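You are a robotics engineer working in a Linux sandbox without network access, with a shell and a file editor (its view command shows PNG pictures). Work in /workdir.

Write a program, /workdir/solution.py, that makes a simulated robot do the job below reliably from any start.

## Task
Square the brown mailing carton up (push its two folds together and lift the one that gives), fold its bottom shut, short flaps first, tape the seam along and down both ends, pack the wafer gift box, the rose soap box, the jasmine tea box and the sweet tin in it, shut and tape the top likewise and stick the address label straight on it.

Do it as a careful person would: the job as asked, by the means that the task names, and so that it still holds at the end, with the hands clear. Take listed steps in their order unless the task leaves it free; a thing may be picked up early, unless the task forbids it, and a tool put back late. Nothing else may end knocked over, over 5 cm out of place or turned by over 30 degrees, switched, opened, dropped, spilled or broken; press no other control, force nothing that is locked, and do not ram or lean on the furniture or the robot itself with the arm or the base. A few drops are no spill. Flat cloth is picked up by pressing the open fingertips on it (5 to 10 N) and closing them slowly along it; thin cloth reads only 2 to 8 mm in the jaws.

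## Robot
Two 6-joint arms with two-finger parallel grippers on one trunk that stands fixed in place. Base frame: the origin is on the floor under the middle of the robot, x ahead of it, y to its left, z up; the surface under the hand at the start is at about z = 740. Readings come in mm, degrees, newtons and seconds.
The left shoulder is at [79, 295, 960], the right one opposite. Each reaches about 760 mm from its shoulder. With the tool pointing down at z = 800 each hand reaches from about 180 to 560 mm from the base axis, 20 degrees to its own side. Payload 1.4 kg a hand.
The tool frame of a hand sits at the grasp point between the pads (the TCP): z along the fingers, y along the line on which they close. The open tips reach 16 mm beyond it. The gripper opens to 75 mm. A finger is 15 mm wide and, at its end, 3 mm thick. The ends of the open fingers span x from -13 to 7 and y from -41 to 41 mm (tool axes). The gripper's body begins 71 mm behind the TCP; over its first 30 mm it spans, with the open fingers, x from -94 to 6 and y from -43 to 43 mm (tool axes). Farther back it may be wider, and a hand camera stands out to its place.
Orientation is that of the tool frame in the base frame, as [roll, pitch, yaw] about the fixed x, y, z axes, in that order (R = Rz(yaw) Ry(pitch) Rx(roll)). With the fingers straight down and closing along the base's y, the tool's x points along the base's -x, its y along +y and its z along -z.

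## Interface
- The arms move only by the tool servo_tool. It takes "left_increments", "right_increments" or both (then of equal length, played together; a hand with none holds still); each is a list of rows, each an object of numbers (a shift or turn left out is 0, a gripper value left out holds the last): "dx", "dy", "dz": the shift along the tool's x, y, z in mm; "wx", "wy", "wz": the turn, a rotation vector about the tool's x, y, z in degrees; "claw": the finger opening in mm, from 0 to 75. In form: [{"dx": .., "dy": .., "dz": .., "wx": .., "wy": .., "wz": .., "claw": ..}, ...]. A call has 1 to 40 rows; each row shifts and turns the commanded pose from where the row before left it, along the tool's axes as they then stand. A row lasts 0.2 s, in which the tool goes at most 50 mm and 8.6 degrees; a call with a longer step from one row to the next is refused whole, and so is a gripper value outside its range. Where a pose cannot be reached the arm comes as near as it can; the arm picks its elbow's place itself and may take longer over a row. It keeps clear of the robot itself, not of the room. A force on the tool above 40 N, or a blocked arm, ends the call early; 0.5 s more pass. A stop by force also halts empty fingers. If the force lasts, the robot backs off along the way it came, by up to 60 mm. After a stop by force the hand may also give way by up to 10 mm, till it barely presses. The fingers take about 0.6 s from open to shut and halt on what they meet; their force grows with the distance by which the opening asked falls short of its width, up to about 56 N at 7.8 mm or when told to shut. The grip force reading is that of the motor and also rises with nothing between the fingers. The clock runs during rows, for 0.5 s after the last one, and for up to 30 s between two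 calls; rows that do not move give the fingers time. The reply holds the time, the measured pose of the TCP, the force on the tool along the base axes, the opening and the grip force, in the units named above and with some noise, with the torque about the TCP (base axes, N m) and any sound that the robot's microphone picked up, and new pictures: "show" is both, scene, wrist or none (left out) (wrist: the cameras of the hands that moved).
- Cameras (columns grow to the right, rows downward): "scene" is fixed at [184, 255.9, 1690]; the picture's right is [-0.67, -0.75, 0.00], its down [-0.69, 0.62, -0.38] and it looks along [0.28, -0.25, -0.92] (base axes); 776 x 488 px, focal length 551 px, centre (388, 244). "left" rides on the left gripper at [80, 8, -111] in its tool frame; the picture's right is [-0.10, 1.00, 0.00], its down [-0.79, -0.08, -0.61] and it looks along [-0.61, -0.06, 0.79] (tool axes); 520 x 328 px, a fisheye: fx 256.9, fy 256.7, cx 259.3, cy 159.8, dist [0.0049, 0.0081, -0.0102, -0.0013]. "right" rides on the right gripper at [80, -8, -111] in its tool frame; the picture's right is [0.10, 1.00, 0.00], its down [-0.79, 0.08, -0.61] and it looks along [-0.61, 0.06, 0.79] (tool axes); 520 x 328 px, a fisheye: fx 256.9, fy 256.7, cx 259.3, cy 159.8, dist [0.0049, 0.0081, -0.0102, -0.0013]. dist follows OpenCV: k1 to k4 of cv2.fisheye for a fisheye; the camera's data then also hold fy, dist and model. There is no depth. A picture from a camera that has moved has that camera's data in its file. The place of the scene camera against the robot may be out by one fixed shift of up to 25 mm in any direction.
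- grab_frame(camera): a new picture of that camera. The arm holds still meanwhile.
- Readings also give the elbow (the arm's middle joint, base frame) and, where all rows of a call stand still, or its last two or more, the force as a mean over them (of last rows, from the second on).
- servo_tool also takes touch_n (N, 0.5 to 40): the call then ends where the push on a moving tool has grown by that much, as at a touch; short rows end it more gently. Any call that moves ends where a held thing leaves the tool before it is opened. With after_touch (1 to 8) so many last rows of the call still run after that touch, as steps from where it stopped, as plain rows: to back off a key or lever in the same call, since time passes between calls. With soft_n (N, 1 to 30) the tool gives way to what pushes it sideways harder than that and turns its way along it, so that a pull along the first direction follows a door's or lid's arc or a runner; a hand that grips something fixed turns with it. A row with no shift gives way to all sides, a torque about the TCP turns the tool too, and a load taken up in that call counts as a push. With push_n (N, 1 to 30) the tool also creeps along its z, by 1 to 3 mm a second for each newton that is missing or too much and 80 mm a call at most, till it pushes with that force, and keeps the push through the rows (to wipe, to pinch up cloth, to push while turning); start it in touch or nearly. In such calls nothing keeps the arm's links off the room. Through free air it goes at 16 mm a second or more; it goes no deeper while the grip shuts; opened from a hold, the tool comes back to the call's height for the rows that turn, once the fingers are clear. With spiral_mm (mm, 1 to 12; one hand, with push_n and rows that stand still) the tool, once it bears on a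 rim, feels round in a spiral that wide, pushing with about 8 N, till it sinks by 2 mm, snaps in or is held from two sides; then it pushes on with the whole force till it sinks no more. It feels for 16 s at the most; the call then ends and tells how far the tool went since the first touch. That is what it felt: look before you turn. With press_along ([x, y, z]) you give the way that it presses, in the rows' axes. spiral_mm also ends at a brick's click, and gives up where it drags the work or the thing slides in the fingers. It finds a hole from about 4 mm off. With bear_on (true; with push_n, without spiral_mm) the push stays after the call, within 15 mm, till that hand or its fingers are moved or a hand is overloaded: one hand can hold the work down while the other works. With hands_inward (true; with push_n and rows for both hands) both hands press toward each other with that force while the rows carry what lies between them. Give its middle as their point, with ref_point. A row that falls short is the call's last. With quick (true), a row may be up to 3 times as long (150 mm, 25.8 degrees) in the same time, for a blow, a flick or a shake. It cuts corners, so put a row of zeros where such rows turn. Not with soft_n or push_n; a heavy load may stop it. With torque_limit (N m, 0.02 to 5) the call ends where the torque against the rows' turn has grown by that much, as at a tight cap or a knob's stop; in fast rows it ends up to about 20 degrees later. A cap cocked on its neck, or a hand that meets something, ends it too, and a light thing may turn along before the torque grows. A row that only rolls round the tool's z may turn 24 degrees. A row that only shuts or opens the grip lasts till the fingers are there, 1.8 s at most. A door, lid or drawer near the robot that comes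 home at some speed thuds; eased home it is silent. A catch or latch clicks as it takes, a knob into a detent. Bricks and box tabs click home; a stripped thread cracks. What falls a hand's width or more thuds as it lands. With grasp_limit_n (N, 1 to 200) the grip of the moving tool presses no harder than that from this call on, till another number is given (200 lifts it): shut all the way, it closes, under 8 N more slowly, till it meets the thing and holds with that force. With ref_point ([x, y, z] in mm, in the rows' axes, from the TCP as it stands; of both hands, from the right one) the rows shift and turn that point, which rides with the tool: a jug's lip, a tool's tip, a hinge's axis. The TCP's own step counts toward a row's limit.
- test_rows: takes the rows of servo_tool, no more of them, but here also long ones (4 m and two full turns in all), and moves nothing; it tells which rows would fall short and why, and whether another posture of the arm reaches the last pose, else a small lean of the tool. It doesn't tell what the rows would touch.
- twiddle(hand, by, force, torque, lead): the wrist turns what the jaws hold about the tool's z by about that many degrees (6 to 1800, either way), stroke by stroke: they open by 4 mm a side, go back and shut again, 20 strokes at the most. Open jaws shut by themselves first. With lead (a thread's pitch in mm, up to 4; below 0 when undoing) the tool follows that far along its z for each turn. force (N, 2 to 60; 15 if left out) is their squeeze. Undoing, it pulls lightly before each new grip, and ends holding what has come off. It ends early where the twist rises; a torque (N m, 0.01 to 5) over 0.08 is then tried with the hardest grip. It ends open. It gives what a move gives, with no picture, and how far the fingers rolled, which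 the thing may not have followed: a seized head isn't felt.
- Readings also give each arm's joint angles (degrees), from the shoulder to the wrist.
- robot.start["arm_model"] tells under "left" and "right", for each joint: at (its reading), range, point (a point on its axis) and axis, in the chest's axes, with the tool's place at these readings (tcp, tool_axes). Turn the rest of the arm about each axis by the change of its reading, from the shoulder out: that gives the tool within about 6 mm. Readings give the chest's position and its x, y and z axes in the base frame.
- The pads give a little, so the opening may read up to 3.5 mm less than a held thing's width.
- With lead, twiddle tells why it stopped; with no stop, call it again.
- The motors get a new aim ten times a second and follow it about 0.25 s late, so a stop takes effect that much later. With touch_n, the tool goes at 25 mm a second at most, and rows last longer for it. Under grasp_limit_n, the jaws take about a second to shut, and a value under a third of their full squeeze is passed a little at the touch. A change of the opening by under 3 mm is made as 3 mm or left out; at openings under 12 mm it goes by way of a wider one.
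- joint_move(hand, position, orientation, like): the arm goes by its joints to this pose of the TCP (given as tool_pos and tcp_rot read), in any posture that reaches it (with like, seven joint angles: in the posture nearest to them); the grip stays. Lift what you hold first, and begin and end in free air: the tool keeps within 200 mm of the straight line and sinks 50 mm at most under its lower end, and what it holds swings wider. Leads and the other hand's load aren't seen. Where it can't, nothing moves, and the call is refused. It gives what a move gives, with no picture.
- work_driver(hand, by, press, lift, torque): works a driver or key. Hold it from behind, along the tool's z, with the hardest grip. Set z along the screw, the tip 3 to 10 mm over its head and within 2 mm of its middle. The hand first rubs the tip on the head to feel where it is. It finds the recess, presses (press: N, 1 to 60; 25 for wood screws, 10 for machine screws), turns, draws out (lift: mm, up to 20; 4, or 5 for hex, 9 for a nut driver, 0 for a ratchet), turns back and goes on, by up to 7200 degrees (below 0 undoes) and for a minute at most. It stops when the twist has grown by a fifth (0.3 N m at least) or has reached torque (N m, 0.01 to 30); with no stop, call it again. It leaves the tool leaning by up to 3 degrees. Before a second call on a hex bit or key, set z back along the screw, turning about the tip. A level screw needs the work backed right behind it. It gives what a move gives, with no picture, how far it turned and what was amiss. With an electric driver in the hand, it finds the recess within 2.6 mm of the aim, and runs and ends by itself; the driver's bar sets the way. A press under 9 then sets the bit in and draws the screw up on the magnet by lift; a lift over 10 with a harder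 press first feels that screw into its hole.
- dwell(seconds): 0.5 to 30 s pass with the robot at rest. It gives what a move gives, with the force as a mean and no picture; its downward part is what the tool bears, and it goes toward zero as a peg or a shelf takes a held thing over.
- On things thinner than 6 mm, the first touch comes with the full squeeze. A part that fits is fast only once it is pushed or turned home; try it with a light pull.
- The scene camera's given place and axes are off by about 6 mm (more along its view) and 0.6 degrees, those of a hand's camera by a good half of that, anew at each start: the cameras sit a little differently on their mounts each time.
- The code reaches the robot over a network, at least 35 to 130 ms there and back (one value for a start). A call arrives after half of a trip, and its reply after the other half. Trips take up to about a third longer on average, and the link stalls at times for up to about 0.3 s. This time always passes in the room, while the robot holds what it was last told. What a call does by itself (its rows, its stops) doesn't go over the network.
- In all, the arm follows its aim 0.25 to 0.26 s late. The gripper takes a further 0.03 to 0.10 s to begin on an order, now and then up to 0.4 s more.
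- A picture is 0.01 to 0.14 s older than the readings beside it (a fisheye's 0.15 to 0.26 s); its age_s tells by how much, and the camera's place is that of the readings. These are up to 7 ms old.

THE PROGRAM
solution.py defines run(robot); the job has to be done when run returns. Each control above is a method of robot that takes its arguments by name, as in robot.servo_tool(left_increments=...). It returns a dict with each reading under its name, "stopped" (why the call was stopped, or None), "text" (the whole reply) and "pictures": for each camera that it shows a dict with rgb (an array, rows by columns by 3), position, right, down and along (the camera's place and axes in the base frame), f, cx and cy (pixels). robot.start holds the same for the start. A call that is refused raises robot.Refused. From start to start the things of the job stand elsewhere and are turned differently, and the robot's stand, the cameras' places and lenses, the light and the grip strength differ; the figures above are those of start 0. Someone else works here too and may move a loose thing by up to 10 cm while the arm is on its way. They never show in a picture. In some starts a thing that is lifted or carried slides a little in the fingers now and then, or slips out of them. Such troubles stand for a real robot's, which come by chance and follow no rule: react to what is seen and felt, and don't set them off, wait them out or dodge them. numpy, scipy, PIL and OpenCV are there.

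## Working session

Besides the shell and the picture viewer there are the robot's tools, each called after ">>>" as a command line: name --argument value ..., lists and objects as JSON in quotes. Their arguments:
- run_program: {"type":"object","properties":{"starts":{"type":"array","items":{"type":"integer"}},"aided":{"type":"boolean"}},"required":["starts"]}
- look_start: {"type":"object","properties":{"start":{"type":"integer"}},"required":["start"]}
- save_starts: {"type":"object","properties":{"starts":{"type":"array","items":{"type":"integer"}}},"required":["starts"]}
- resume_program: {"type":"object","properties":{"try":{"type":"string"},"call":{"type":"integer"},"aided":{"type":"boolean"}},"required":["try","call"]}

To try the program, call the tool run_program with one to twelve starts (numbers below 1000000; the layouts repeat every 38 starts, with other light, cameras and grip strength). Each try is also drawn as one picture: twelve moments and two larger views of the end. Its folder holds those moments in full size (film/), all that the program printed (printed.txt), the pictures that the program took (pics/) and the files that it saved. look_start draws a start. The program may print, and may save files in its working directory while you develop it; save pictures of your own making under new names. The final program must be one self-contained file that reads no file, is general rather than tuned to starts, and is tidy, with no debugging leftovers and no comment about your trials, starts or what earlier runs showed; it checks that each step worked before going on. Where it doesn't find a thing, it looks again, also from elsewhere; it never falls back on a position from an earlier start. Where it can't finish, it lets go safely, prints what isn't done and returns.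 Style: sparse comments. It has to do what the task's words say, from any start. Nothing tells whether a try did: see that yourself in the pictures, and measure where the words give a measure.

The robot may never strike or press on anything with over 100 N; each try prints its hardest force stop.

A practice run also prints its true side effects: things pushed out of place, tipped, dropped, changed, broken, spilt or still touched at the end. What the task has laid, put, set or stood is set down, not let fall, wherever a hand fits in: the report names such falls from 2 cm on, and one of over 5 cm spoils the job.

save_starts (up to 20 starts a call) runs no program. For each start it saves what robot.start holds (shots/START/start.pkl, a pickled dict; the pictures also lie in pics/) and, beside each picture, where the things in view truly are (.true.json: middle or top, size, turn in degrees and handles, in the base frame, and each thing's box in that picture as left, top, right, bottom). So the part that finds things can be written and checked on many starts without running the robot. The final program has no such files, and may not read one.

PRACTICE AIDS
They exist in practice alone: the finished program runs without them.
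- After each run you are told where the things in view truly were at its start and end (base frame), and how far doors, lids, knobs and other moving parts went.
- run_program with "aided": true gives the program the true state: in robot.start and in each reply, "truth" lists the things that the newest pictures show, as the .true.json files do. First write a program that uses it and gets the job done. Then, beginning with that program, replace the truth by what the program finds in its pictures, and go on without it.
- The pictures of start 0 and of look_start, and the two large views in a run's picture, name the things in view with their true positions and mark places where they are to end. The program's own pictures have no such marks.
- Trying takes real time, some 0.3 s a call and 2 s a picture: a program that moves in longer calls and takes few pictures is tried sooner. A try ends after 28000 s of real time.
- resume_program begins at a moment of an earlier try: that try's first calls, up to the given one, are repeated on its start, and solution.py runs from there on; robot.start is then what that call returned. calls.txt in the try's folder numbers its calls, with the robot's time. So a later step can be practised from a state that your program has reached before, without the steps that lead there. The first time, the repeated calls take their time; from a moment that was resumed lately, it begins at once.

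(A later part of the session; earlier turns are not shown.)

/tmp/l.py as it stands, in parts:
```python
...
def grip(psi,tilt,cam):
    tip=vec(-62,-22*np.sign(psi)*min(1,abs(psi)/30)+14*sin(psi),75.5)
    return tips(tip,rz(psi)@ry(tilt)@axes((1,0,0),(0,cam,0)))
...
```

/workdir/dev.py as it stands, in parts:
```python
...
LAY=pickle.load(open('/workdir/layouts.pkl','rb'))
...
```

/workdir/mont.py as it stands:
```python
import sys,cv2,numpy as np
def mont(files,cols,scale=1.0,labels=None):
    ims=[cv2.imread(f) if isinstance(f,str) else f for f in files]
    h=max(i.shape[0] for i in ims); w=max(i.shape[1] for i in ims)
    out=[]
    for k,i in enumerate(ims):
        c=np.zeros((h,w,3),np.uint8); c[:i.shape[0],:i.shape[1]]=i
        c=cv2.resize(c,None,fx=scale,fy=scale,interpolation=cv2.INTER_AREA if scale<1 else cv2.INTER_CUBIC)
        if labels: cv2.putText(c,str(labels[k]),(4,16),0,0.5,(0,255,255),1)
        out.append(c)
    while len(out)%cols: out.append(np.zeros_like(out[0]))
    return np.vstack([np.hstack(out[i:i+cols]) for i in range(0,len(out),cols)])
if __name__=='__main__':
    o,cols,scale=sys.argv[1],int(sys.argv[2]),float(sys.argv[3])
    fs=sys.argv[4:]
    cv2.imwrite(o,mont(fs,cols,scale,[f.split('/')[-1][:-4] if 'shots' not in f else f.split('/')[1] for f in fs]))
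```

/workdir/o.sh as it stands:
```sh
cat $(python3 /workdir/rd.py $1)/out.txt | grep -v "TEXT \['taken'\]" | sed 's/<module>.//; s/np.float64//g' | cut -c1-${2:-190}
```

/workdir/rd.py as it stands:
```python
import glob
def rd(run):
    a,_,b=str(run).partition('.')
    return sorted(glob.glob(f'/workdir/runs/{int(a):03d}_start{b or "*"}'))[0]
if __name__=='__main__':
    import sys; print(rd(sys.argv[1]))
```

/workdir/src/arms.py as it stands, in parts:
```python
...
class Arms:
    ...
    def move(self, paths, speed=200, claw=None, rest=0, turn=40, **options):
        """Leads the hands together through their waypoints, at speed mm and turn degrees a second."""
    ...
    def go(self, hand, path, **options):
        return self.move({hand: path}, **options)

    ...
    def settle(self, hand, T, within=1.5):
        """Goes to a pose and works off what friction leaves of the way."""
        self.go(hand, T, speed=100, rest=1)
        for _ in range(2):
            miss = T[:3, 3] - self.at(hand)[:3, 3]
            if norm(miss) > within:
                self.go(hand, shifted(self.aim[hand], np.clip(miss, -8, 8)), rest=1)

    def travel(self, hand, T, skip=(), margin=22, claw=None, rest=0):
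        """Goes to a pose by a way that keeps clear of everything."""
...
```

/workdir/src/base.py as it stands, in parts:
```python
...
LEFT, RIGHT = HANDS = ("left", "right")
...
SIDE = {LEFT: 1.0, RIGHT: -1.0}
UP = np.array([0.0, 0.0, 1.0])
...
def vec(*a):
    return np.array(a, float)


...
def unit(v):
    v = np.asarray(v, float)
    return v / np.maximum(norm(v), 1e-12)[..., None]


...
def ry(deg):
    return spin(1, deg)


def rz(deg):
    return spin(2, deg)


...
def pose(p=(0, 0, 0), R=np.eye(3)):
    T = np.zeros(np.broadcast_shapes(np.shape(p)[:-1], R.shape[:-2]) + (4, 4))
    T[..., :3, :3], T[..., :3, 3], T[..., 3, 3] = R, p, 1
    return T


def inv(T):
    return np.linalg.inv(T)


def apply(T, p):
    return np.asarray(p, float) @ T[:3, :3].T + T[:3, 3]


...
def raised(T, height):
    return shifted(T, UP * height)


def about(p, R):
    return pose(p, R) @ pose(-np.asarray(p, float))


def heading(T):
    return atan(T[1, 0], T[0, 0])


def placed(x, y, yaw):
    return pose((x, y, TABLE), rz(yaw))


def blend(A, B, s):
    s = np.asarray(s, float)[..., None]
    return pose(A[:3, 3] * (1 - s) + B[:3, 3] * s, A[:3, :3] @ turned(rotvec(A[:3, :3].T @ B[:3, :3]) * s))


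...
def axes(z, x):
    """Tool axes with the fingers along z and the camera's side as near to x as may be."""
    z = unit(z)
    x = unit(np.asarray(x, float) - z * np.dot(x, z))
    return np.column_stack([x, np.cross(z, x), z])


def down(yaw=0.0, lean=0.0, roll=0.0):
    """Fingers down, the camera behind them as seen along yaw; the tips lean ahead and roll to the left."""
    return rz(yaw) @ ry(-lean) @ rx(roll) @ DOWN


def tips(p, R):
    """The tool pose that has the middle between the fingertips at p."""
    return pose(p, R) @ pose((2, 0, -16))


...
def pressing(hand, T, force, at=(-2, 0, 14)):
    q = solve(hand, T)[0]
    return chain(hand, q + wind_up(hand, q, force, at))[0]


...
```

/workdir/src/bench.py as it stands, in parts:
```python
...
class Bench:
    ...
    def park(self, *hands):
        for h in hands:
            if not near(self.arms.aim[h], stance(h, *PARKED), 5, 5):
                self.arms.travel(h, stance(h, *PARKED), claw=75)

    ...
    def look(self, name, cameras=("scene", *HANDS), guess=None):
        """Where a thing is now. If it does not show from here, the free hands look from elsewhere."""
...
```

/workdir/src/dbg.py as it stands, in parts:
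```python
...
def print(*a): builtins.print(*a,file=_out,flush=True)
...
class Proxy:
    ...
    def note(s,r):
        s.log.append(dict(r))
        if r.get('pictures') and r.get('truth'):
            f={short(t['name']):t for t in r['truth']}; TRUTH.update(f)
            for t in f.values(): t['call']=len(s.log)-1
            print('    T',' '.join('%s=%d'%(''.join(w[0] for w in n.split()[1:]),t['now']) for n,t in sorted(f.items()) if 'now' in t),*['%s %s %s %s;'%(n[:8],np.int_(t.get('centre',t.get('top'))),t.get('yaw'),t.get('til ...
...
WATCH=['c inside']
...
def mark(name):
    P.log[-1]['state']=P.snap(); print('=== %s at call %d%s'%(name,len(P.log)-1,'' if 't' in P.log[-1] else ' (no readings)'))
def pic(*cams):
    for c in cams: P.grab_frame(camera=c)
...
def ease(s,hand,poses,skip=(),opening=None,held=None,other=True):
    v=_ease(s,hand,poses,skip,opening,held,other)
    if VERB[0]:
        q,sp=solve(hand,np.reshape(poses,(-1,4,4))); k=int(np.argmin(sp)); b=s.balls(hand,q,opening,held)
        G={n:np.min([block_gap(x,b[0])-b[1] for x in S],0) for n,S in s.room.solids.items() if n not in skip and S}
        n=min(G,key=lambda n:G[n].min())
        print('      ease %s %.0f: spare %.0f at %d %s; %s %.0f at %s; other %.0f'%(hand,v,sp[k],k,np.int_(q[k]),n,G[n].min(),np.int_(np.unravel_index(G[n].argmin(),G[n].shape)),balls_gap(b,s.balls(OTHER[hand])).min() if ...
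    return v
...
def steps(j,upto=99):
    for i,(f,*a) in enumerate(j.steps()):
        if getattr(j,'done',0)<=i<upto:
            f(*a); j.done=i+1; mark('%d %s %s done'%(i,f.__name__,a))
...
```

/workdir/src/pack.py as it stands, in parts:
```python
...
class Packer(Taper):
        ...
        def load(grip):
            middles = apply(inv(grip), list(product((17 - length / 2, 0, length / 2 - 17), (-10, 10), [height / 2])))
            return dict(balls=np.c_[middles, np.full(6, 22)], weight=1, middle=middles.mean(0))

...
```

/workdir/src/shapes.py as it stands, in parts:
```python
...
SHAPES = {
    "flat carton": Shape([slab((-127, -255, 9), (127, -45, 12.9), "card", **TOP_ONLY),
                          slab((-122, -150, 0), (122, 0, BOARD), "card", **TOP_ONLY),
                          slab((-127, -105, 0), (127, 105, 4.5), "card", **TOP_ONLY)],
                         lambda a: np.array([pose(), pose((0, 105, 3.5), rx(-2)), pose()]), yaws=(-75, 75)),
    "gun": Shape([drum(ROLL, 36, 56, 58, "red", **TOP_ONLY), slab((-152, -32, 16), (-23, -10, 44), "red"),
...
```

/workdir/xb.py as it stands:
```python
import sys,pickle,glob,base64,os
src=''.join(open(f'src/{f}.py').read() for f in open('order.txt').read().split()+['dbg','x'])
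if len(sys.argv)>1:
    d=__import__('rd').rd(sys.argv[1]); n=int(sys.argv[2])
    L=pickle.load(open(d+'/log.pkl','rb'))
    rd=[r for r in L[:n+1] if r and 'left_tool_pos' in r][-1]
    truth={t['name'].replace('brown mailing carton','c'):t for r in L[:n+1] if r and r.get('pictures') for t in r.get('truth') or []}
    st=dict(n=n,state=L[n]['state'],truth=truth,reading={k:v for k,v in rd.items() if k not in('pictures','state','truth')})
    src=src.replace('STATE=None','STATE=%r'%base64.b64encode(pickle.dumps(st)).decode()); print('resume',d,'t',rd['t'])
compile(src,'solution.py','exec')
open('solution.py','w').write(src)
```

View /workdir/start0/pics/000_scene.png

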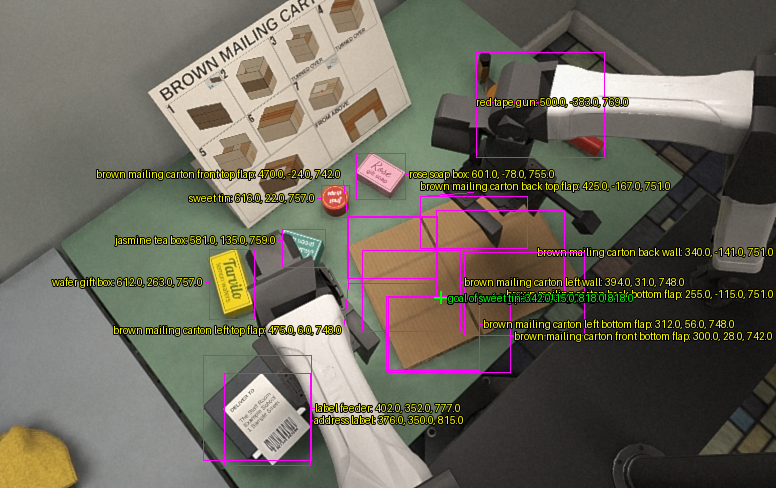

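View /workdir/v/a.png

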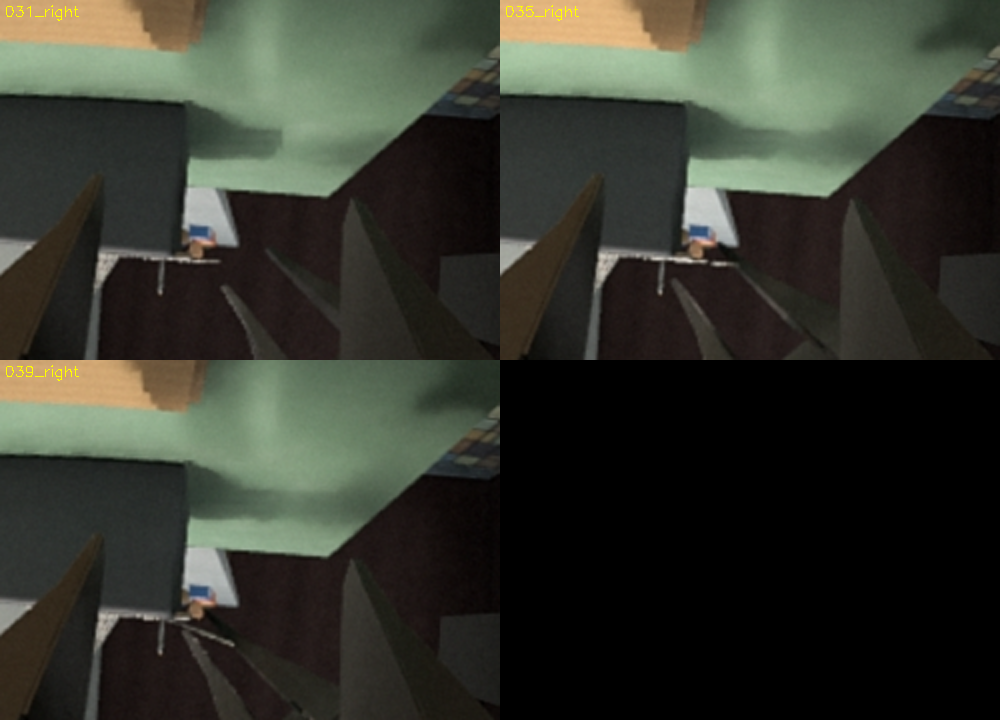

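```bash
cd /workdir && python3 - <<'E'
import cv2,glob
from rd import rd
d=rd('51')
ims=[cv2.resize(cv2.imread(d+'/pics/%s_right.png'%n)[145:205,185:305][::-1,::-1],None,fx=7,fy=7,interpolation=cv2.INTER_CUBIC) for n in('035','039')]
import numpy as np
cv2.imwrite('v/a.png',np.uint8(np.clip((np.vstack(ims)/255.)**.6*255,0,255)))
import pickle
L=pickle.load(open(d+'/log.pkl','rb'))
for k in (32,35):
    print([t for t in L[k]['truth'] if 'label' in t['name']])
E
grep -i -n "label" $(python3 rd.py 51)/*.txt | grep -v "  T " | head
```

```text
[{'name': 'address label', 'centre': [407.0, 268.0, 816.0], 'size': [76.0, 114.0, 0.0], 'yaw': -96.0, 'tilt': 0, 'foot_top_z': [815.0, 816.0], 'call': 32}, {'name': 'label feeder', 'centre': [433.0, 266.0, 777.0], 'size': [120.0, 118.0, 75.0], 'yaw': -96.0, 'tilt': 0, 'foot_top_z': [740.0, 815.0], 'call': 32}]
[{'name': 'address label', 'centre': [407.0, 268.0, 821.0], 'size': [76.0, 114.0, 0.0], 'yaw': -96.0, 'tilt': 0, 'foot_top_z': [815.0, 826.0], 'call': 35}, {'name': 'label feeder', 'centre': [433.0, 266.0, 777.0], 'size': [120.0, 118.0, 75.0], 'yaw': -96.0, 'tilt': 0, 'foot_top_z': [740.0, 815.0], 'call': 35}]
```

View /workdir/v/a.png

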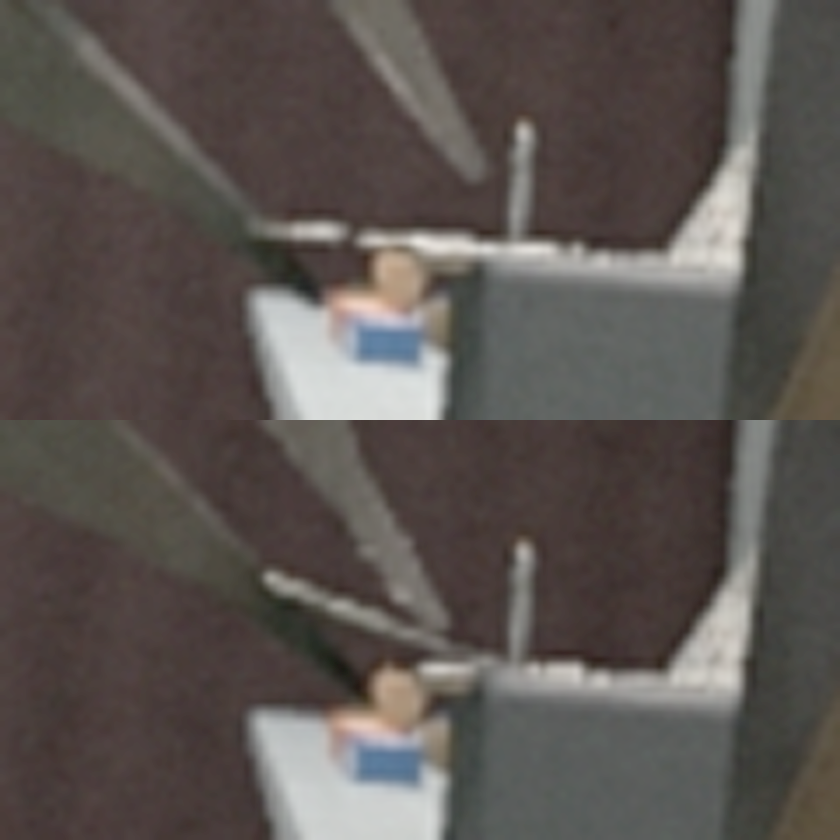

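```bash
cd /workdir && cat > src/x.py <<'E'
def main(j):
    WATCH[:]=['address label']
    a=j.arms
    D=j.eyes.places['feeder']
    def g(x=0,z=0,tilt=45,d=14): return D@pose((x-45.5,0,75.5+z),ry(tilt))@tips((-d,0,0),axes((1,0,0),(0,1,0)))
    a.settle(LEFT,g()); pic('right')
    a.grip(LEFT,13); pic('right')
    a.grip(LEFT,0,grasp_limit_n=7); pic('right')
    a.grip(LEFT,0,grasp_limit_n=30); mark('pinched')
    for x,z in ((-8,8),(-15,20),(-15,45),(-15,80)):
        a.go(LEFT,g(x,z),speed=40); pic('right')
    a.go(LEFT,g(-15,60,20),speed=40); pic('right','left')
    a.go(LEFT,g(-15,80,70),speed=40); pic('right','left')
    a.go(LEFT,a.aim[LEFT])
E
python3 xb.py 51 33 && ls -d $(python3 rd.py 51)
```

```text
resume /workdir/runs/051_start6 t 58.0
/workdir/runs/051_start6
```

>>> resume_program --try "051_start6" --call 33 --aided true

```text
start 6: the program ran to its end; ended at 76 s after 24 calls; force stops 0; side effects: pc label is still touched; picture: runs/052_start6/film.png
truly, at the start (base frame, mm): brown mailing carton middle [457.0, 31.0, 742.0], turned -99.0 degrees; wafer gift box middle [629.0, 241.0, 757.0], turned 99.0 degrees; brown mailing carton inside top [413.0, 38.0, 818.0], turned -99.0 degrees; rose soap box middle [648.0, -42.0, 755.0], turned 106.0 degrees; jasmine tea box middle [652.0, 75.0, 759.0], turned -7.0 degrees; sweet tin middle [621.0, -165.0, 757.0], turned -126.0 degrees; address label middle [407.0, 268.0, 815.0], turned -96.0 degrees; red tape gun middle [514.0, -357.0, 769.0], turned 20.0 degrees; label feeder middle [433.0, 266.0, 777.0], turned -96.0 degrees; brown mailing carton right bottom flap middle [344.0, -133.0, 744.0], turned to -0.0 degrees (shut 90.0, open 0.0); brown mailing carton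 right wall middle [428.0, -147.0, 744.0], turned to 2.0 degrees (shut 90.0, open 0.0); brown mailing carton back bottom flap middle [345.0, -103.0, 751.0], turned to 0.0 degrees (shut 90.0, open 0.0); brown mailing carton back wall middle [433.0, -117.0, 751.0], turned to 178.0 degrees (shut 90.0, open 0.0)
truly, at the end (base frame, mm): brown mailing carton middle [470.0, 16.0, 742.0], turned -100.0 degrees; wafer gift box middle [629.0, 241.0, 757.0], turned 99.0 degrees; brown mailing carton inside top [427.0, 23.0, 818.0], turned -100.0 degrees; rose soap box middle [648.0, -42.0, 755.0], turned 106.0 degrees; jasmine tea box middle [652.0, 75.0, 759.0], turned -7.0 degrees; sweet tin middle [621.0, -165.0, 757.0], turned -126.0 degrees; address label middle [373.0, 274.0, 883.0], turned -96.0 degrees; brown mailing carton left bottom flap middle [392.0, 60.0, 748.0], turned to 0.0 degrees (shut 90.0, open 0.0); brown mailing carton front bottom flap middle [383.0, 31.0, 742.0], turned to 0.0 degrees (shut 90.0, open 0.0); brown mailing carton left wall middle [476.0, 45.0, 748.0], turned to 2.0 degrees (shut 90.0, open 0.0); label feeder middle [433.0, 266.0, 777.0], turned -96.0 degrees; brown mailing carton left top flap middle [559.0, 31.0, 748.0], turned to 0.0 degrees (shut 90.0, open 0.0); brown mailing carton back bottom flap middle [357.0, -117.0, 751.0], turned to 0.0 degrees (shut 90.0, open 0.0); brown mailing carton front top flap middle [558.0, 0.0, 742.0], turned to 0.0 degrees (shut 90.0, open 0.0); brown mailing carton back wall middle [445.0, -132.0, 751.0], turned to 178.0 degrees (shut 90.0, open 0.0); brown mailing carton back top flap middle [532.0, -147.0, 751.0], turned to 0.0 degrees (shut 90.0, open 0.0)
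truly, parts that move: brown mailing carton right bottom flap turns from 90 (shut) to 0 (open) degrees: -0 at the start, -0 to -0 on the way, -0 at the end; brown mailing carton right wall turns from 90 (shut) to 0 (open) degrees: 2 at the start, 2 to 2 on the way, 2 at the end; brown mailing carton back bottom flap turns from 90 (shut) to 0 (open) degrees: 0 at the start, 0 to 0 on the way, 0 at the end; brown mailing carton back wall turns from 90 (shut) to 0 (open) degrees: 178 at the start, 178 to 178 on the way, 178 at the end; brown mailing carton left bottom flap turns from 90 (shut) to 0 (open) degrees: 0 at the start, 0 to 0 on the way, 0 at the end; brown mailing carton front bottom flap turns from 90 (shut) to 0 (open) degrees: 0 at the start, 0 to 0 on the way, 0 at the end; brown mailing carton left wall turns from 90 (shut) to 0 (open) degrees: 2 at the start, 2 to 2 on the way, 2 at the end; brown mailing carton back top flap turns from 90 (shut) to 0 (open) degrees: 0 at the start, 0 to 0 on the way, 0 at the end
```

```bash
cd /workdir && sh o.sh 52 | sed 's/T bbf.*rw=2/T/' | tail -40; cat > up.py <<'E'
import cv2,glob,sys,numpy as np
from rd import rd
from mont import mont
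d=rd(sys.argv[1]); b=[int(x) for x in sys.argv[5].split(',')]
F=sorted(glob.glob(d+'/pics/*_%s.png'%sys.argv[2]))[-int(sys.argv[6]):]
ims=[np.uint8((cv2.imread(f)[b[1]:b[3],b[0]:b[2]][::-1,::-1]/255.)**.6*255) for f in F]
cv2.imwrite('v/a.png',mont(ims,int(sys.argv[3]),float(sys.argv[4]),[f.split('/')[-1][:3] for f in F]))
E
python3 up.py 52 right 3 1.8 130,130,320,300 9
```

```text
#34 settle l t 59.0 [360 277 834] e [-9  6 -3] F [-0.7 -0.6 -0.6] op 30.6
#35 settle l t 60.1 [360 276 833] e [-14   7  -8] F [-2.   0.8 -1.6] op 30.6
#36 settle l t 61.1 [360 276 834] e [-17   8 -11] F [-2.2 -0.9 -0.6] op 30.6
    T bbf=0 bw=178 fbf=0 ftf=0 lbf=0 ltf=0 lw=2 rbf=0 address  [407 268 819] -96.0 0;
#38 grip l t 62.3 [367 274 839] e [-11   6  -6] F [-1.  -0.1 -1.5] op 12.6
    T bbf=0 bw=178 fbf=0 ftf=0 lbf=0 ltf=0 lw=2 rbf=0 address  [409 268 829] -96.0 13;
#40 grip l t 63.6 [373 272 845] e [-5  4  1] F [-0.1  0.2  0.2] op 0.4
    T bbf=0 bw=178 fbf=0 ftf=0 lbf=0 ltf=0 lw=2 rbf=0 address  [413 268 835] -96.0 20;
#42 grip l t 64.5 [373 272 845] e [-5  4  1] F [ 0.  -0.5 -0. ] op 0.4
=== pinched at call 42
#43 _run_code/l t 65.8 [359 275 847] e [-2  3  2] F [1.3 0.2 1.1] op 0.4
    T bbf=0 bw=178 fbf=0 ftf=0 lbf=0 ltf=0 lw=2 rbf=0 address  [400 271 836] -96.0 20;
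#45 _run_code/l t 66.9 [350 275 858] e [-4  3  1] F [ 1.2 -0.1 -0.7] op 0.4
    T bbf=0 bw=178 fbf=0 ftf=0 lbf=0 ltf=0 lw=2 rbf=0 address  [389 272 842] -96.0 27;
#47 _run_code/l t 68.4 [349 276 880] e [-5  3 -2] F [ 0.   0.5 -1.6] op 0.4
    T bbf=0 bw=178 fbf=0 ftf=0 lbf=0 ltf=0 lw=2 rbf=0 address  [381 273 853] -96.0 42;
#49 _run_code/l t 70.1 [350 276 916] e [-5  4 -1] F [ 0.7  0.6 -0.4] op 0.4
    T bbf=0 bw=178 fbf=0 ftf=0 lbf=0 ltf=0 lw=2 rbf=0 address  [373 274 881] -96.0 55;
#51 _run_code/l t 72.2 [396 255 935] e [ 49 -18  49] F [0.2 0.2 2.8] op 0.4
    T bbf=0 bw=178 fbf=0 ftf=0 lbf=0 ltf=0 lw=2 rbf=0 address  [435 250 915] -96.0 25;
    T bbf=0 btf=0 bw=178 fbf=0 ftf=0 lbf=0 ltf=0 lw=2 address  [435 250 915] -96.0 25;
#54 _run_code/l t 74.7 [361 276 922] e [-4  5 -1] F [-1.7 -0.5 -1.1] op 0.4
    T bbf=0 btf=0 bw=178 fbf=0 ftf=0 lbf=0 ltf=0 lw=2 address  [372 274 883] -96.0 75;
    T bbf=0 btf=0 bw=178 fbf=0 ftf=0 lbf=0 ltf=0 lw=2 address  [373 274 883] -96.0 74;
#57 _run_code/l t 75.7 [361 276 922] e [-4  5 -1] F [-1.  -0.2 -0.4] op 0.4
=== end at call 57
```

View /workdir/v/a.png

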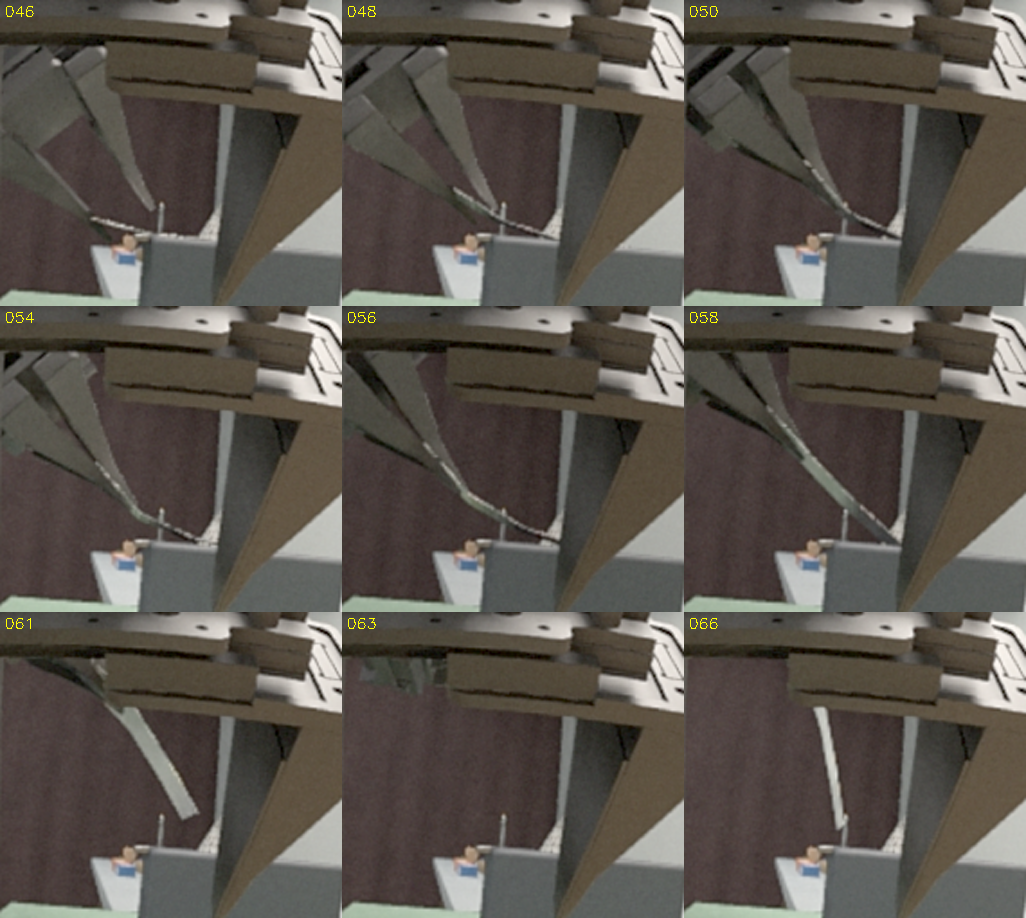

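```bash
cd /workdir && cat > /tmp/p.py <<'E'
from dev import *
ims=[]
def px(p): return np.int32(np.c_[(620-p[...,1])/5.2,(880-p[...,0])/5.2]*16)
col={'flat carton':(60,120,180),'gun':(0,0,220),'feeder':(80,80,80),'leaflet':(255,255,255),'wafer gift box':(0,220,230),'rose soap box':(200,150,255),'jasmine tea box':(160,160,0),'sweet tin':(0,0,255)}
for s in range(38):
    im=np.full((170,250,3),40,np.uint8); L=LAY[s]
    cv2.fillConvexPoly(im,px(L['table']),(110,160,110),cv2.LINE_AA,4)
    cv2.polylines(im,[px(vec((0,390),(175,390),(175,-390),(0,-390)))],False,(200,200,200),1,cv2.LINE_AA,4)
    for n,T in L.items():
        if n!='table':
            o=SHAPES[n].outline; cv2.fillConvexPoly(im,px(apply(T,np.c_[o,0*o[:,0]])),col[n],cv2.LINE_AA,4)
    cv2.circle(im,tuple(px(vec((410,-50),))[0]),int(135/5.2*16),(255,0,0),1,cv2.LINE_AA,4)
    ims.append(im)
cv2.imwrite('v/a.png',mont(ims,6,1,[str(s) for s in range(38)]))
for s in range(38):
    F=LAY[s]['flat carton']; c=apply(F,(0,-75,0)); print(s,'%d,%d,%d'%(c[0],c[1],heading(F)),end=' | ')
E
PYTHONPATH=. python3 /tmp/p.py
```

```text
Traceback (most recent call last):
  File "/tmp/p.py", line 1, in <module>
    from dev import *
  File "/workdir/dev.py", line 2, in <module>
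    from mont import mont
  File "/workdir/mont.py", line 1, in <module>
    import sys,cv2,numpy as np
ModuleNotFoundError: No module named 'cv2'
```

View /workdir/v/a.png

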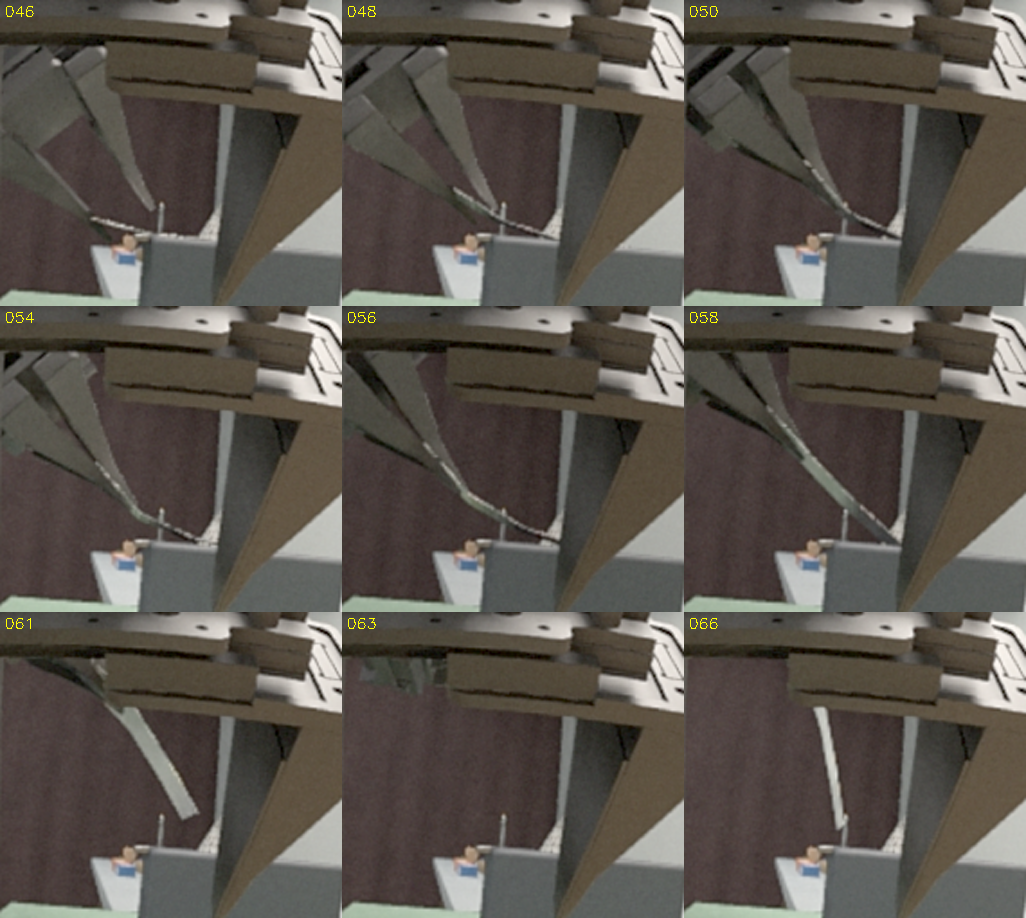

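```bash
cd /workdir && python3 - < /tmp/p.py
```

```text
0 363,-69,-17 | 1 354,-98,-21 | 2 365,-57,3 | 3 245,-213,-47 | 4 438,8,-9 | 5 447,53,9 | 6 445,-43,-9 | 7 384,-120,-8 | 8 331,-7,-12 | 9 375,-250,-14 | 10 422,-87,-3 | 11 422,14,26 | 12 464,-211,-22 | 13 343,-131,-19 | 14 418,-67,-13 | 15 505,61,2 | 16 407,-115,6 | 17 460,9,-6 | 18 454,-117,2 | 19 387,-93,12 | 20 309,-270,-28 | 21 405,-157,-14 | 22 388,-27,7 | 23 406,-89,-21 | 24 444,-132,10 | 25 390,-182,-33 | 26 369,-145,7 | 27 397,-186,3 | 28 449,-95,22 | 29 453,-118,-5 | 30 355,-159,-43 | 31 378,-3,-16 | 32 395,-13,0 | 33 490,-111,-10 | 34 349,-15,0 | 35 422,-77,-4 | 36 403,-118,0 | 37 358,-38,8 | 
```

View /workdir/v/a.png

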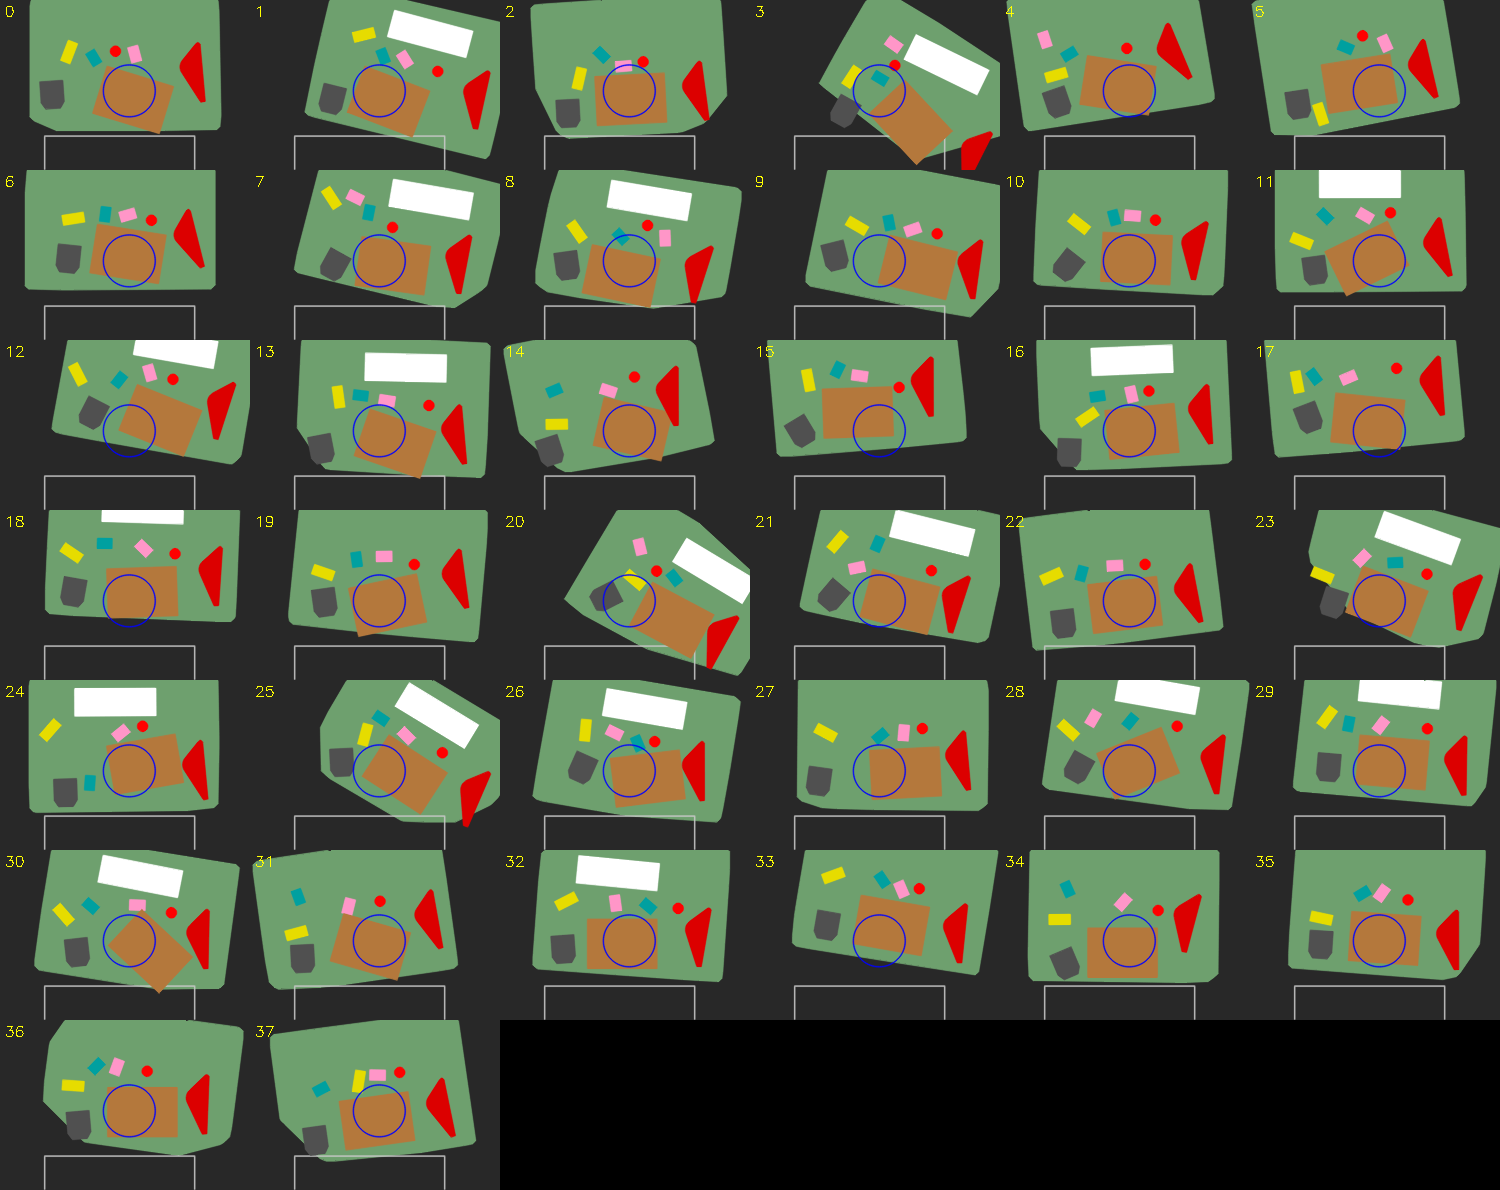

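```bash
cd /workdir && sh o.sh 51 | sed 's/T bbf.*rw=2/T/' | grep -A16 '^#5 ' | cut -c1-110; cat > src/x.py <<'E'
def main(j):
    WATCH[:]=['c']
    steps(j,2); a=j.arms
    def drag(goal,n,mu):
        F=j.eyes.places['flat carton']; G=F@goal
        P={}
        for h in HANDS:
            loc=tips((0,-75+95*SIDE[h],10),down(0,8,-20*SIDE[h]))
            T=blend(F,G,np.linspace(0,1,6))@loc
            way=unit((T[-1]-T[0])[:3,3])
            P[h]=[raised(T[0],40),raised(T[0],6),pressing(h,T[0],-n*UP)]+[pressing(h,t,n*(mu*way-UP)) for t in T]+[pressing(h,T[-1],-n*UP),raised(T[-1],40)]
            a.travel(h,P[h][0],claw=0)
        a.move({h:P[h][1:3] for h in HANDS},speed=50,rest=1)
        a.move({h:P[h][3:-2] for h in HANDS},speed=50,rest=1)
        a.move({h:P[h][-2:] for h in HANDS},speed=80)
        j.note('flat carton',G); j.park(*HANDS); S=j.look('flat carton'); d=inv(F)@S
        print('moved',apply(d,(0,-75,0))+(0,75,0),heading(d),'for',apply(goal,(0,-75,0))+(0,75,0),heading(goal))
    c=(0,-75,0)
    drag(pose((-25,-25,0)),4,0.45)
    drag(about(c,rz(15)),4,0.45)
    drag(pose((10,30,0))@about(c,rz(-10)),7,0.45)
E
python3 xb.py
```

```text
(no output)
```

>>> run_program --starts '[18]' --aided true

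```text
start 18: the program ran to its end; ended at 83 s after 35 calls; force stops 0; side effects: none; picture: runs/053_start18/film.png
truly, at the start (base frame, mm): brown mailing carton middle [451.0, -43.0, 742.0], turned -88.0 degrees; wafer gift box middle [659.0, 250.0, 757.0], turned -124.0 degrees; brown mailing carton inside top [407.0, -44.0, 818.0], turned -88.0 degrees; rose soap box middle [683.0, -125.0, 755.0], turned 46.0 degrees; jasmine tea box middle [709.0, 78.0, 759.0], turned -91.0 degrees; sweet tin middle [655.0, -288.0, 757.0], turned 108.0 degrees; address label middle [442.0, 243.0, 815.0], turned -100.0 degrees; red tape gun middle [537.0, -476.0, 769.0], turned 2.0 degrees; label feeder middle [468.0, 239.0, 777.0], turned -100.0 degrees; brown mailing carton right bottom flap middle [371.0, -226.0, 744.0], turned to -0.0 degrees (shut 90.0, open 0.0); brown mailing carton back bottom flap middle [367.0, -196.0, 751.0], turned to 0.0 degrees (shut 90.0, open 0.0); brown mailing carton right wall middle [456.0, -223.0, 744.0], turned to 2.0 degrees (shut 90.0, open 0.0); brown mailing carton back wall middle [455.0, -193.0, 751.0], turned to 178.0 degrees (shut 90.0, open 0.0)
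truly, at the end (base frame, mm): brown mailing carton middle [444.0, -36.0, 742.0], turned -92.0 degrees; wafer gift box middle [659.0, 250.0, 757.0], turned -124.0 degrees; brown mailing carton inside top [399.0, -35.0, 818.0], turned -92.0 degrees; rose soap box middle [683.0, -125.0, 755.0], turned 46.0 degrees; jasmine tea box middle [709.0, 78.0, 759.0], turned -91.0 degrees; sweet tin middle [655.0, -288.0, 757.0], turned 108.0 degrees; address label middle [442.0, 243.0, 815.0], turned -100.0 degrees; brown mailing carton right bottom flap middle [354.0, -214.0, 744.0], turned to -0.0 degrees (shut 90.0, open 0.0); label feeder middle [468.0, 239.0, 777.0], turned -100.0 degrees; brown mailing carton back bottom flap middle [351.0, -183.0, 751.0], turned to 0.0 degrees (shut 90.0, open 0.0); brown mailing carton right wall middle [439.0, -216.0, 744.0], turned to 2.0 degrees (shut 90.0, open 0.0); red tape gun middle [537.0, -476.0, 769.0], turned 2.0 degrees; brown mailing carton back wall middle [440.0, -186.0, 751.0], turned to 178.0 degrees (shut 90.0, open 0.0); brown mailing carton back top flap middle [528.0, -188.0, 751.0], turned to 0.0 degrees (shut 90.0, open 0.0)
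truly, parts that move: brown mailing carton right bottom flap turns from 90 (shut) to 0 (open) degrees: -0 at the start, -0 to -0 on the way, -0 at the end; brown mailing carton back bottom flap turns from 90 (shut) to 0 (open) degrees: 0 at the start, 0 to 0 on the way, 0 at the end; brown mailing carton right wall turns from 90 (shut) to 0 (open) degrees: 2 at the start, 2 to 2 on the way, 2 at the end; brown mailing carton back wall turns from 90 (shut) to 0 (open) degrees: 178 at the start, 178 to 178 on the way, 178 at the end; brown mailing carton front bottom flap turns from 90 (shut) to 0 (open) degrees: 0 at the start, 0 to 0 on the way, 0 at the end; brown mailing carton left bottom flap turns from 90 (shut) to 0 (open) degrees: 0 at the start, 0 to 0 on the way, 0 at the end; brown mailing carton left wall turns from 90 (shut) to 0 (open) degrees: 2 at the start, 2 to 2 on the way, 2 at the end; brown mailing carton back top flap turns from 90 (shut) to 0 (open) degrees: 0 at the start, 0 to 0 on the way, 0 at the end
```

```bash
cd /workdir && sh o.sh 53 | grep -E "moved|drag"
```

```text
#6 drag/travel l t 31.3 [445 -26 807] e [-2 -6  2] F [ 2.1  0.1 -0.1] op 0.0
#7 drag/travel r t 33.6 [ 451 -216  807] e [-1  4  2] F [-3.  -1.2  1.7] op 0.0
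#8 drag l t 35.9 [444 -25 768] e [  7 -15  20] F [-1.6  1.   5.3] op 0.0
#8 drag r t 35.9 [ 450 -217  769] e [ 5  8 15] F [ 1.  -1.2  8.5] op 0.0
#9 drag l t 38.1 [429 -46 770] e [24 -5 21] F [2.6 1.8 6.1] op 0.0
#9 drag r t 38.1 [ 434 -239  769] e [23 17 16] F [2.3 1.4 4.9] op 0.0
#10 drag l t 39.8 [420 -50 800] e [-2 -4 -5] F [-2.9  1.7 -0.3] op 0.0
#10 drag r t 39.8 [ 423 -241  801] e [-4  5 -3] F [ 0.4  0.7 -0.9] op 0.0
moved [-14.8 -15.3   0. ] -0.3383999176852138 for [-25. -25.   0.] 0.0
#16 drag/travel l t 49.3 [430 -40 805] e [-4 -4  0] F [ 2.7 -1.2 -1.3] op 0.0
#17 drag/travel r t 51.4 [ 433 -233  805] e [-3  4  1] F [0.3 0.6 0.8] op 0.0
#18 drag l t 53.6 [430 -40 768] e [  6 -15  21] F [-0.9  1.9  6.3] op 0.0
#18 drag r t 53.6 [ 434 -234  769] e [ 4  7 14] F [-1.6 -0.2  7.7] op 0.0
#19 drag l t 55.9 [408 -45 769] e [ 25 -17  24] F [1.8 0.7 6.9] op 0.0
#19 drag r t 55.9 [ 455 -232  769] e [-18   5  13] F [-3.6 -0.4  4.7] op 0.0
#20 drag l t 57.6 [406 -44 801] e [-1 -4 -4] F [ 3.8 -3.9 -1.3] op 0.0
#20 drag r t 57.6 [ 459 -231  800] e [-4  2 -5] F [ 0.8  0.1 -1.1] op 0.0
moved [-2.1  0.4  0. ] 9.99591548656567 for [0. 0. 0.] 14.999999999999998
#26 drag/travel l t 67.2 [414 -43 806] e [ 1 -5  2] F [-1.6  1.1  0.2] op 0.0
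#27 drag/travel r t 69.6 [ 450 -230  806] e [-2  5  2] F [-4.4  0.3  1.3] op 0.0
#28 drag l t 72.3 [410 -41 768] e [ 14 -25  31] F [-0.2  1.2  9.7] op 0.0
#28 drag r t 72.3 [ 450 -231  768] e [ 7 11 21] F [ 0.4 -1.2  8.8] op 0.0
#29 drag l t 74.6 [441 -10 767] e [ 11 -38  32] F [-1.8 -2.   6.5] op 0.0
#29 drag r t 74.6 [ 433 -205  769] e [17 -5 20] F [ 0.9 -3.3  9.2] op 0.0
#30 drag l t 76.6 [434  -8 799] e [-1 -4 -5] F [ 0.1  0.1 -1.3] op 0.0
#30 drag r t 76.6 [ 436 -200  801] e [-3  4 -4] F [ 2.5 -0.3 -2.3] op 0.0
moved [ 8.9 22.2  0. ] -12.643290841097297 for [10. 30.  0.] -10.0
```

```bash
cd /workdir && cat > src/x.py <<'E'
def main(j):
    WATCH[:]=['address label']
    a=j.arms
    D=j.eyes.places['feeder']
    S=placed(400,-20,-90)
    def g(x=0,z=0,tilt=45,d=14): return S@pose((x-38,0,13+z),ry(tilt))@tips((-d,0,0),axes((1,0,0),(0,1,0)))
    best=max(((a.ease(LEFT,[placed(410,-20,yaw)@inv(S)@g(0,z,t) for z,t in((80,45),(0,45),(0,65))],('flat carton','table'),30,other=False),yaw) for yaw in range(-90,91,15)))
    print(best); S=placed(410,-20,best[1])
    a.go(LEFT,raised(a.aim[LEFT],50))
    o=max(((a.ease(RIGHT,T,other=False),i,T) for i,T in enumerate(S@pose((0,0,0),rz(w))@pose((0,-150,55),down(90,40)) for w in(0,-15,-30,-45,15))),key=lambda o:min(o[0],5)-o[1]*.1); print(o[:2])
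    a.travel(RIGHT,o[2],claw=75)
    a.travel(LEFT,g(0,100))
    for z,t in ((40,45),(15,45),(0,45),(0,65),(-6,65),(25,65),(0,45)):
        a.go(LEFT,g(0,z,t),speed=40,rest=3); pic('right')
    a.grip(LEFT,12); pic('right')
    a.go(LEFT,g(-40,10),claw=25,speed=40); pic('right')
    a.go(LEFT,g(-40,70)); pic('right','left')
    a.go(LEFT,a.aim[LEFT])
E
python3 xb.py 52 57 && python3 dry.py 6
```

```text
resume /workdir/runs/052_start6 t 75.7
(np.float64(17.169237461033518), 30)
(np.float64(9.260444108997035), 1)
=== end at call 82
spot [420. -50.]
['#82 <module>/dry l t 99.5 [319 -66 842] e [-4  2 -2] F [-1.  -0.2 -0.4] op 25.0']
```

>>> resume_program --try "052_start6" --call 57 --aided true

```text
start 6: the program ran to its end; ended at 91 s after 12 calls; force stops 0; side effects: pc label is still touched; picture: runs/054_start6/film.png
truly, at the start (base frame, mm): brown mailing carton middle [457.0, 31.0, 742.0], turned -99.0 degrees; wafer gift box middle [629.0, 241.0, 757.0], turned 99.0 degrees; brown mailing carton inside top [413.0, 38.0, 818.0], turned -99.0 degrees; rose soap box middle [648.0, -42.0, 755.0], turned 106.0 degrees; jasmine tea box middle [652.0, 75.0, 759.0], turned -7.0 degrees; sweet tin middle [621.0, -165.0, 757.0], turned -126.0 degrees; address label middle [407.0, 268.0, 815.0], turned -96.0 degrees; red tape gun middle [514.0, -357.0, 769.0], turned 20.0 degrees; label feeder middle [433.0, 266.0, 777.0], turned -96.0 degrees; brown mailing carton right bottom flap middle [344.0, -133.0, 744.0], turned to -0.0 degrees (shut 90.0, open 0.0); brown mailing carton right wall middle [428.0, -147.0, 744.0], turned to 2.0 degrees (shut 90.0, open 0.0); brown mailing carton back bottom flap middle [345.0, -103.0, 751.0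], turned to 0.0 degrees (shut 90.0, open 0.0); brown mailing carton back wall middle [433.0, -117.0, 751.0], turned to 178.0 degrees (shut 90.0, open 0.0)
truly, at the end (base frame, mm): wafer gift box middle [629.0, 241.0, 757.0], turned 99.0 degrees; brown mailing carton inside top [431.0, 27.0, 818.0], turned -100.0 degrees; rose soap box middle [648.0, -42.0, 755.0], turned 106.0 degrees; jasmine tea box middle [652.0, 75.0, 759.0], turned -7.0 degrees; sweet tin middle [621.0, -165.0, 757.0], turned -126.0 degrees; address label middle [397.0, -21.0, 770.0], turned -60.0 degrees; brown mailing carton right wall middle [444.0, -159.0, 744.0], turned to 2.0 degrees (shut 90.0, open 0.0); brown mailing carton back wall middle [449.0, -129.0, 751.0], turned to 178.0 degrees (shut 90.0, open 0.0); brown mailing carton back bottom flap middle [361.0, -114.0, 751.0], turned to 0.2 degrees (shut 90.0, open 0.0); brown mailing carton front bottom flap middle [387.0, 34.0, 742.0], turned to 0.0 degrees (shut 90.0, open 0.0); brown mailing carton right top flap middle [527.0, -173.0, 744.0], turned to -0.0 degrees (shut 90.0, open 0.0); brown mailing carton right bottom flap middle [360.0, -144.0, 744.0], turned to -0.0 degrees (shut 90.0, open 0.0); brown mailing carton back top flap middle [536.0, -144.0, 751.0], turned to 0.0 degrees (shut 90.0, open 0.0); brown mailing carton left bottom flap middle [396.0, 63.0, 748.0], turned to 0.0 degrees (shut 90.0, open 0.0); brown mailing carton left wall middle [480.0, 49.0, 748.0], turned to 2.0 degrees (shut 90.0, open 0.0); red tape gun middle [514.0, -357.0, 769.0], turned 20.0 degrees
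truly, parts that move: brown mailing carton right bottom flap turns from 90 (shut) to 0 (open) degrees: -0 at the start, -0 to -0 on the way, -0 at the end; brown mailing carton right wall turns from 90 (shut) to 0 (open) degrees: 2 at the start, 2 to 2 on the way, 2 at the end; brown mailing carton back bottom flap turns from 90 (shut) to 0 (open) degrees: 0 at the start, 0 to 0.2 on the way, 0.2 at the end; brown mailing carton back wall turns from 90 (shut) to 0 (open) degrees: 178 at the start, 178 to 178 on the way, 178 at the end; brown mailing carton left bottom flap turns from 90 (shut) to 0 (open) degrees: 0 at the start, 0 to 0 on the way, 0 at the end; brown mailing carton front bottom flap turns from 90 (shut) to 0 (open) degrees: 0 at the start, 0 to 0 on the way, 0 at the end; brown mailing carton left wall turns from 90 (shut) to 0 (open) degrees: 2 at the start, 2 to 2 on the way, 2 at the end; brown mailing carton left top flap turns from 90 (shut) to 0 (open) degrees: 0 at the start, 0 to 0 on the way, 0 at the end
```

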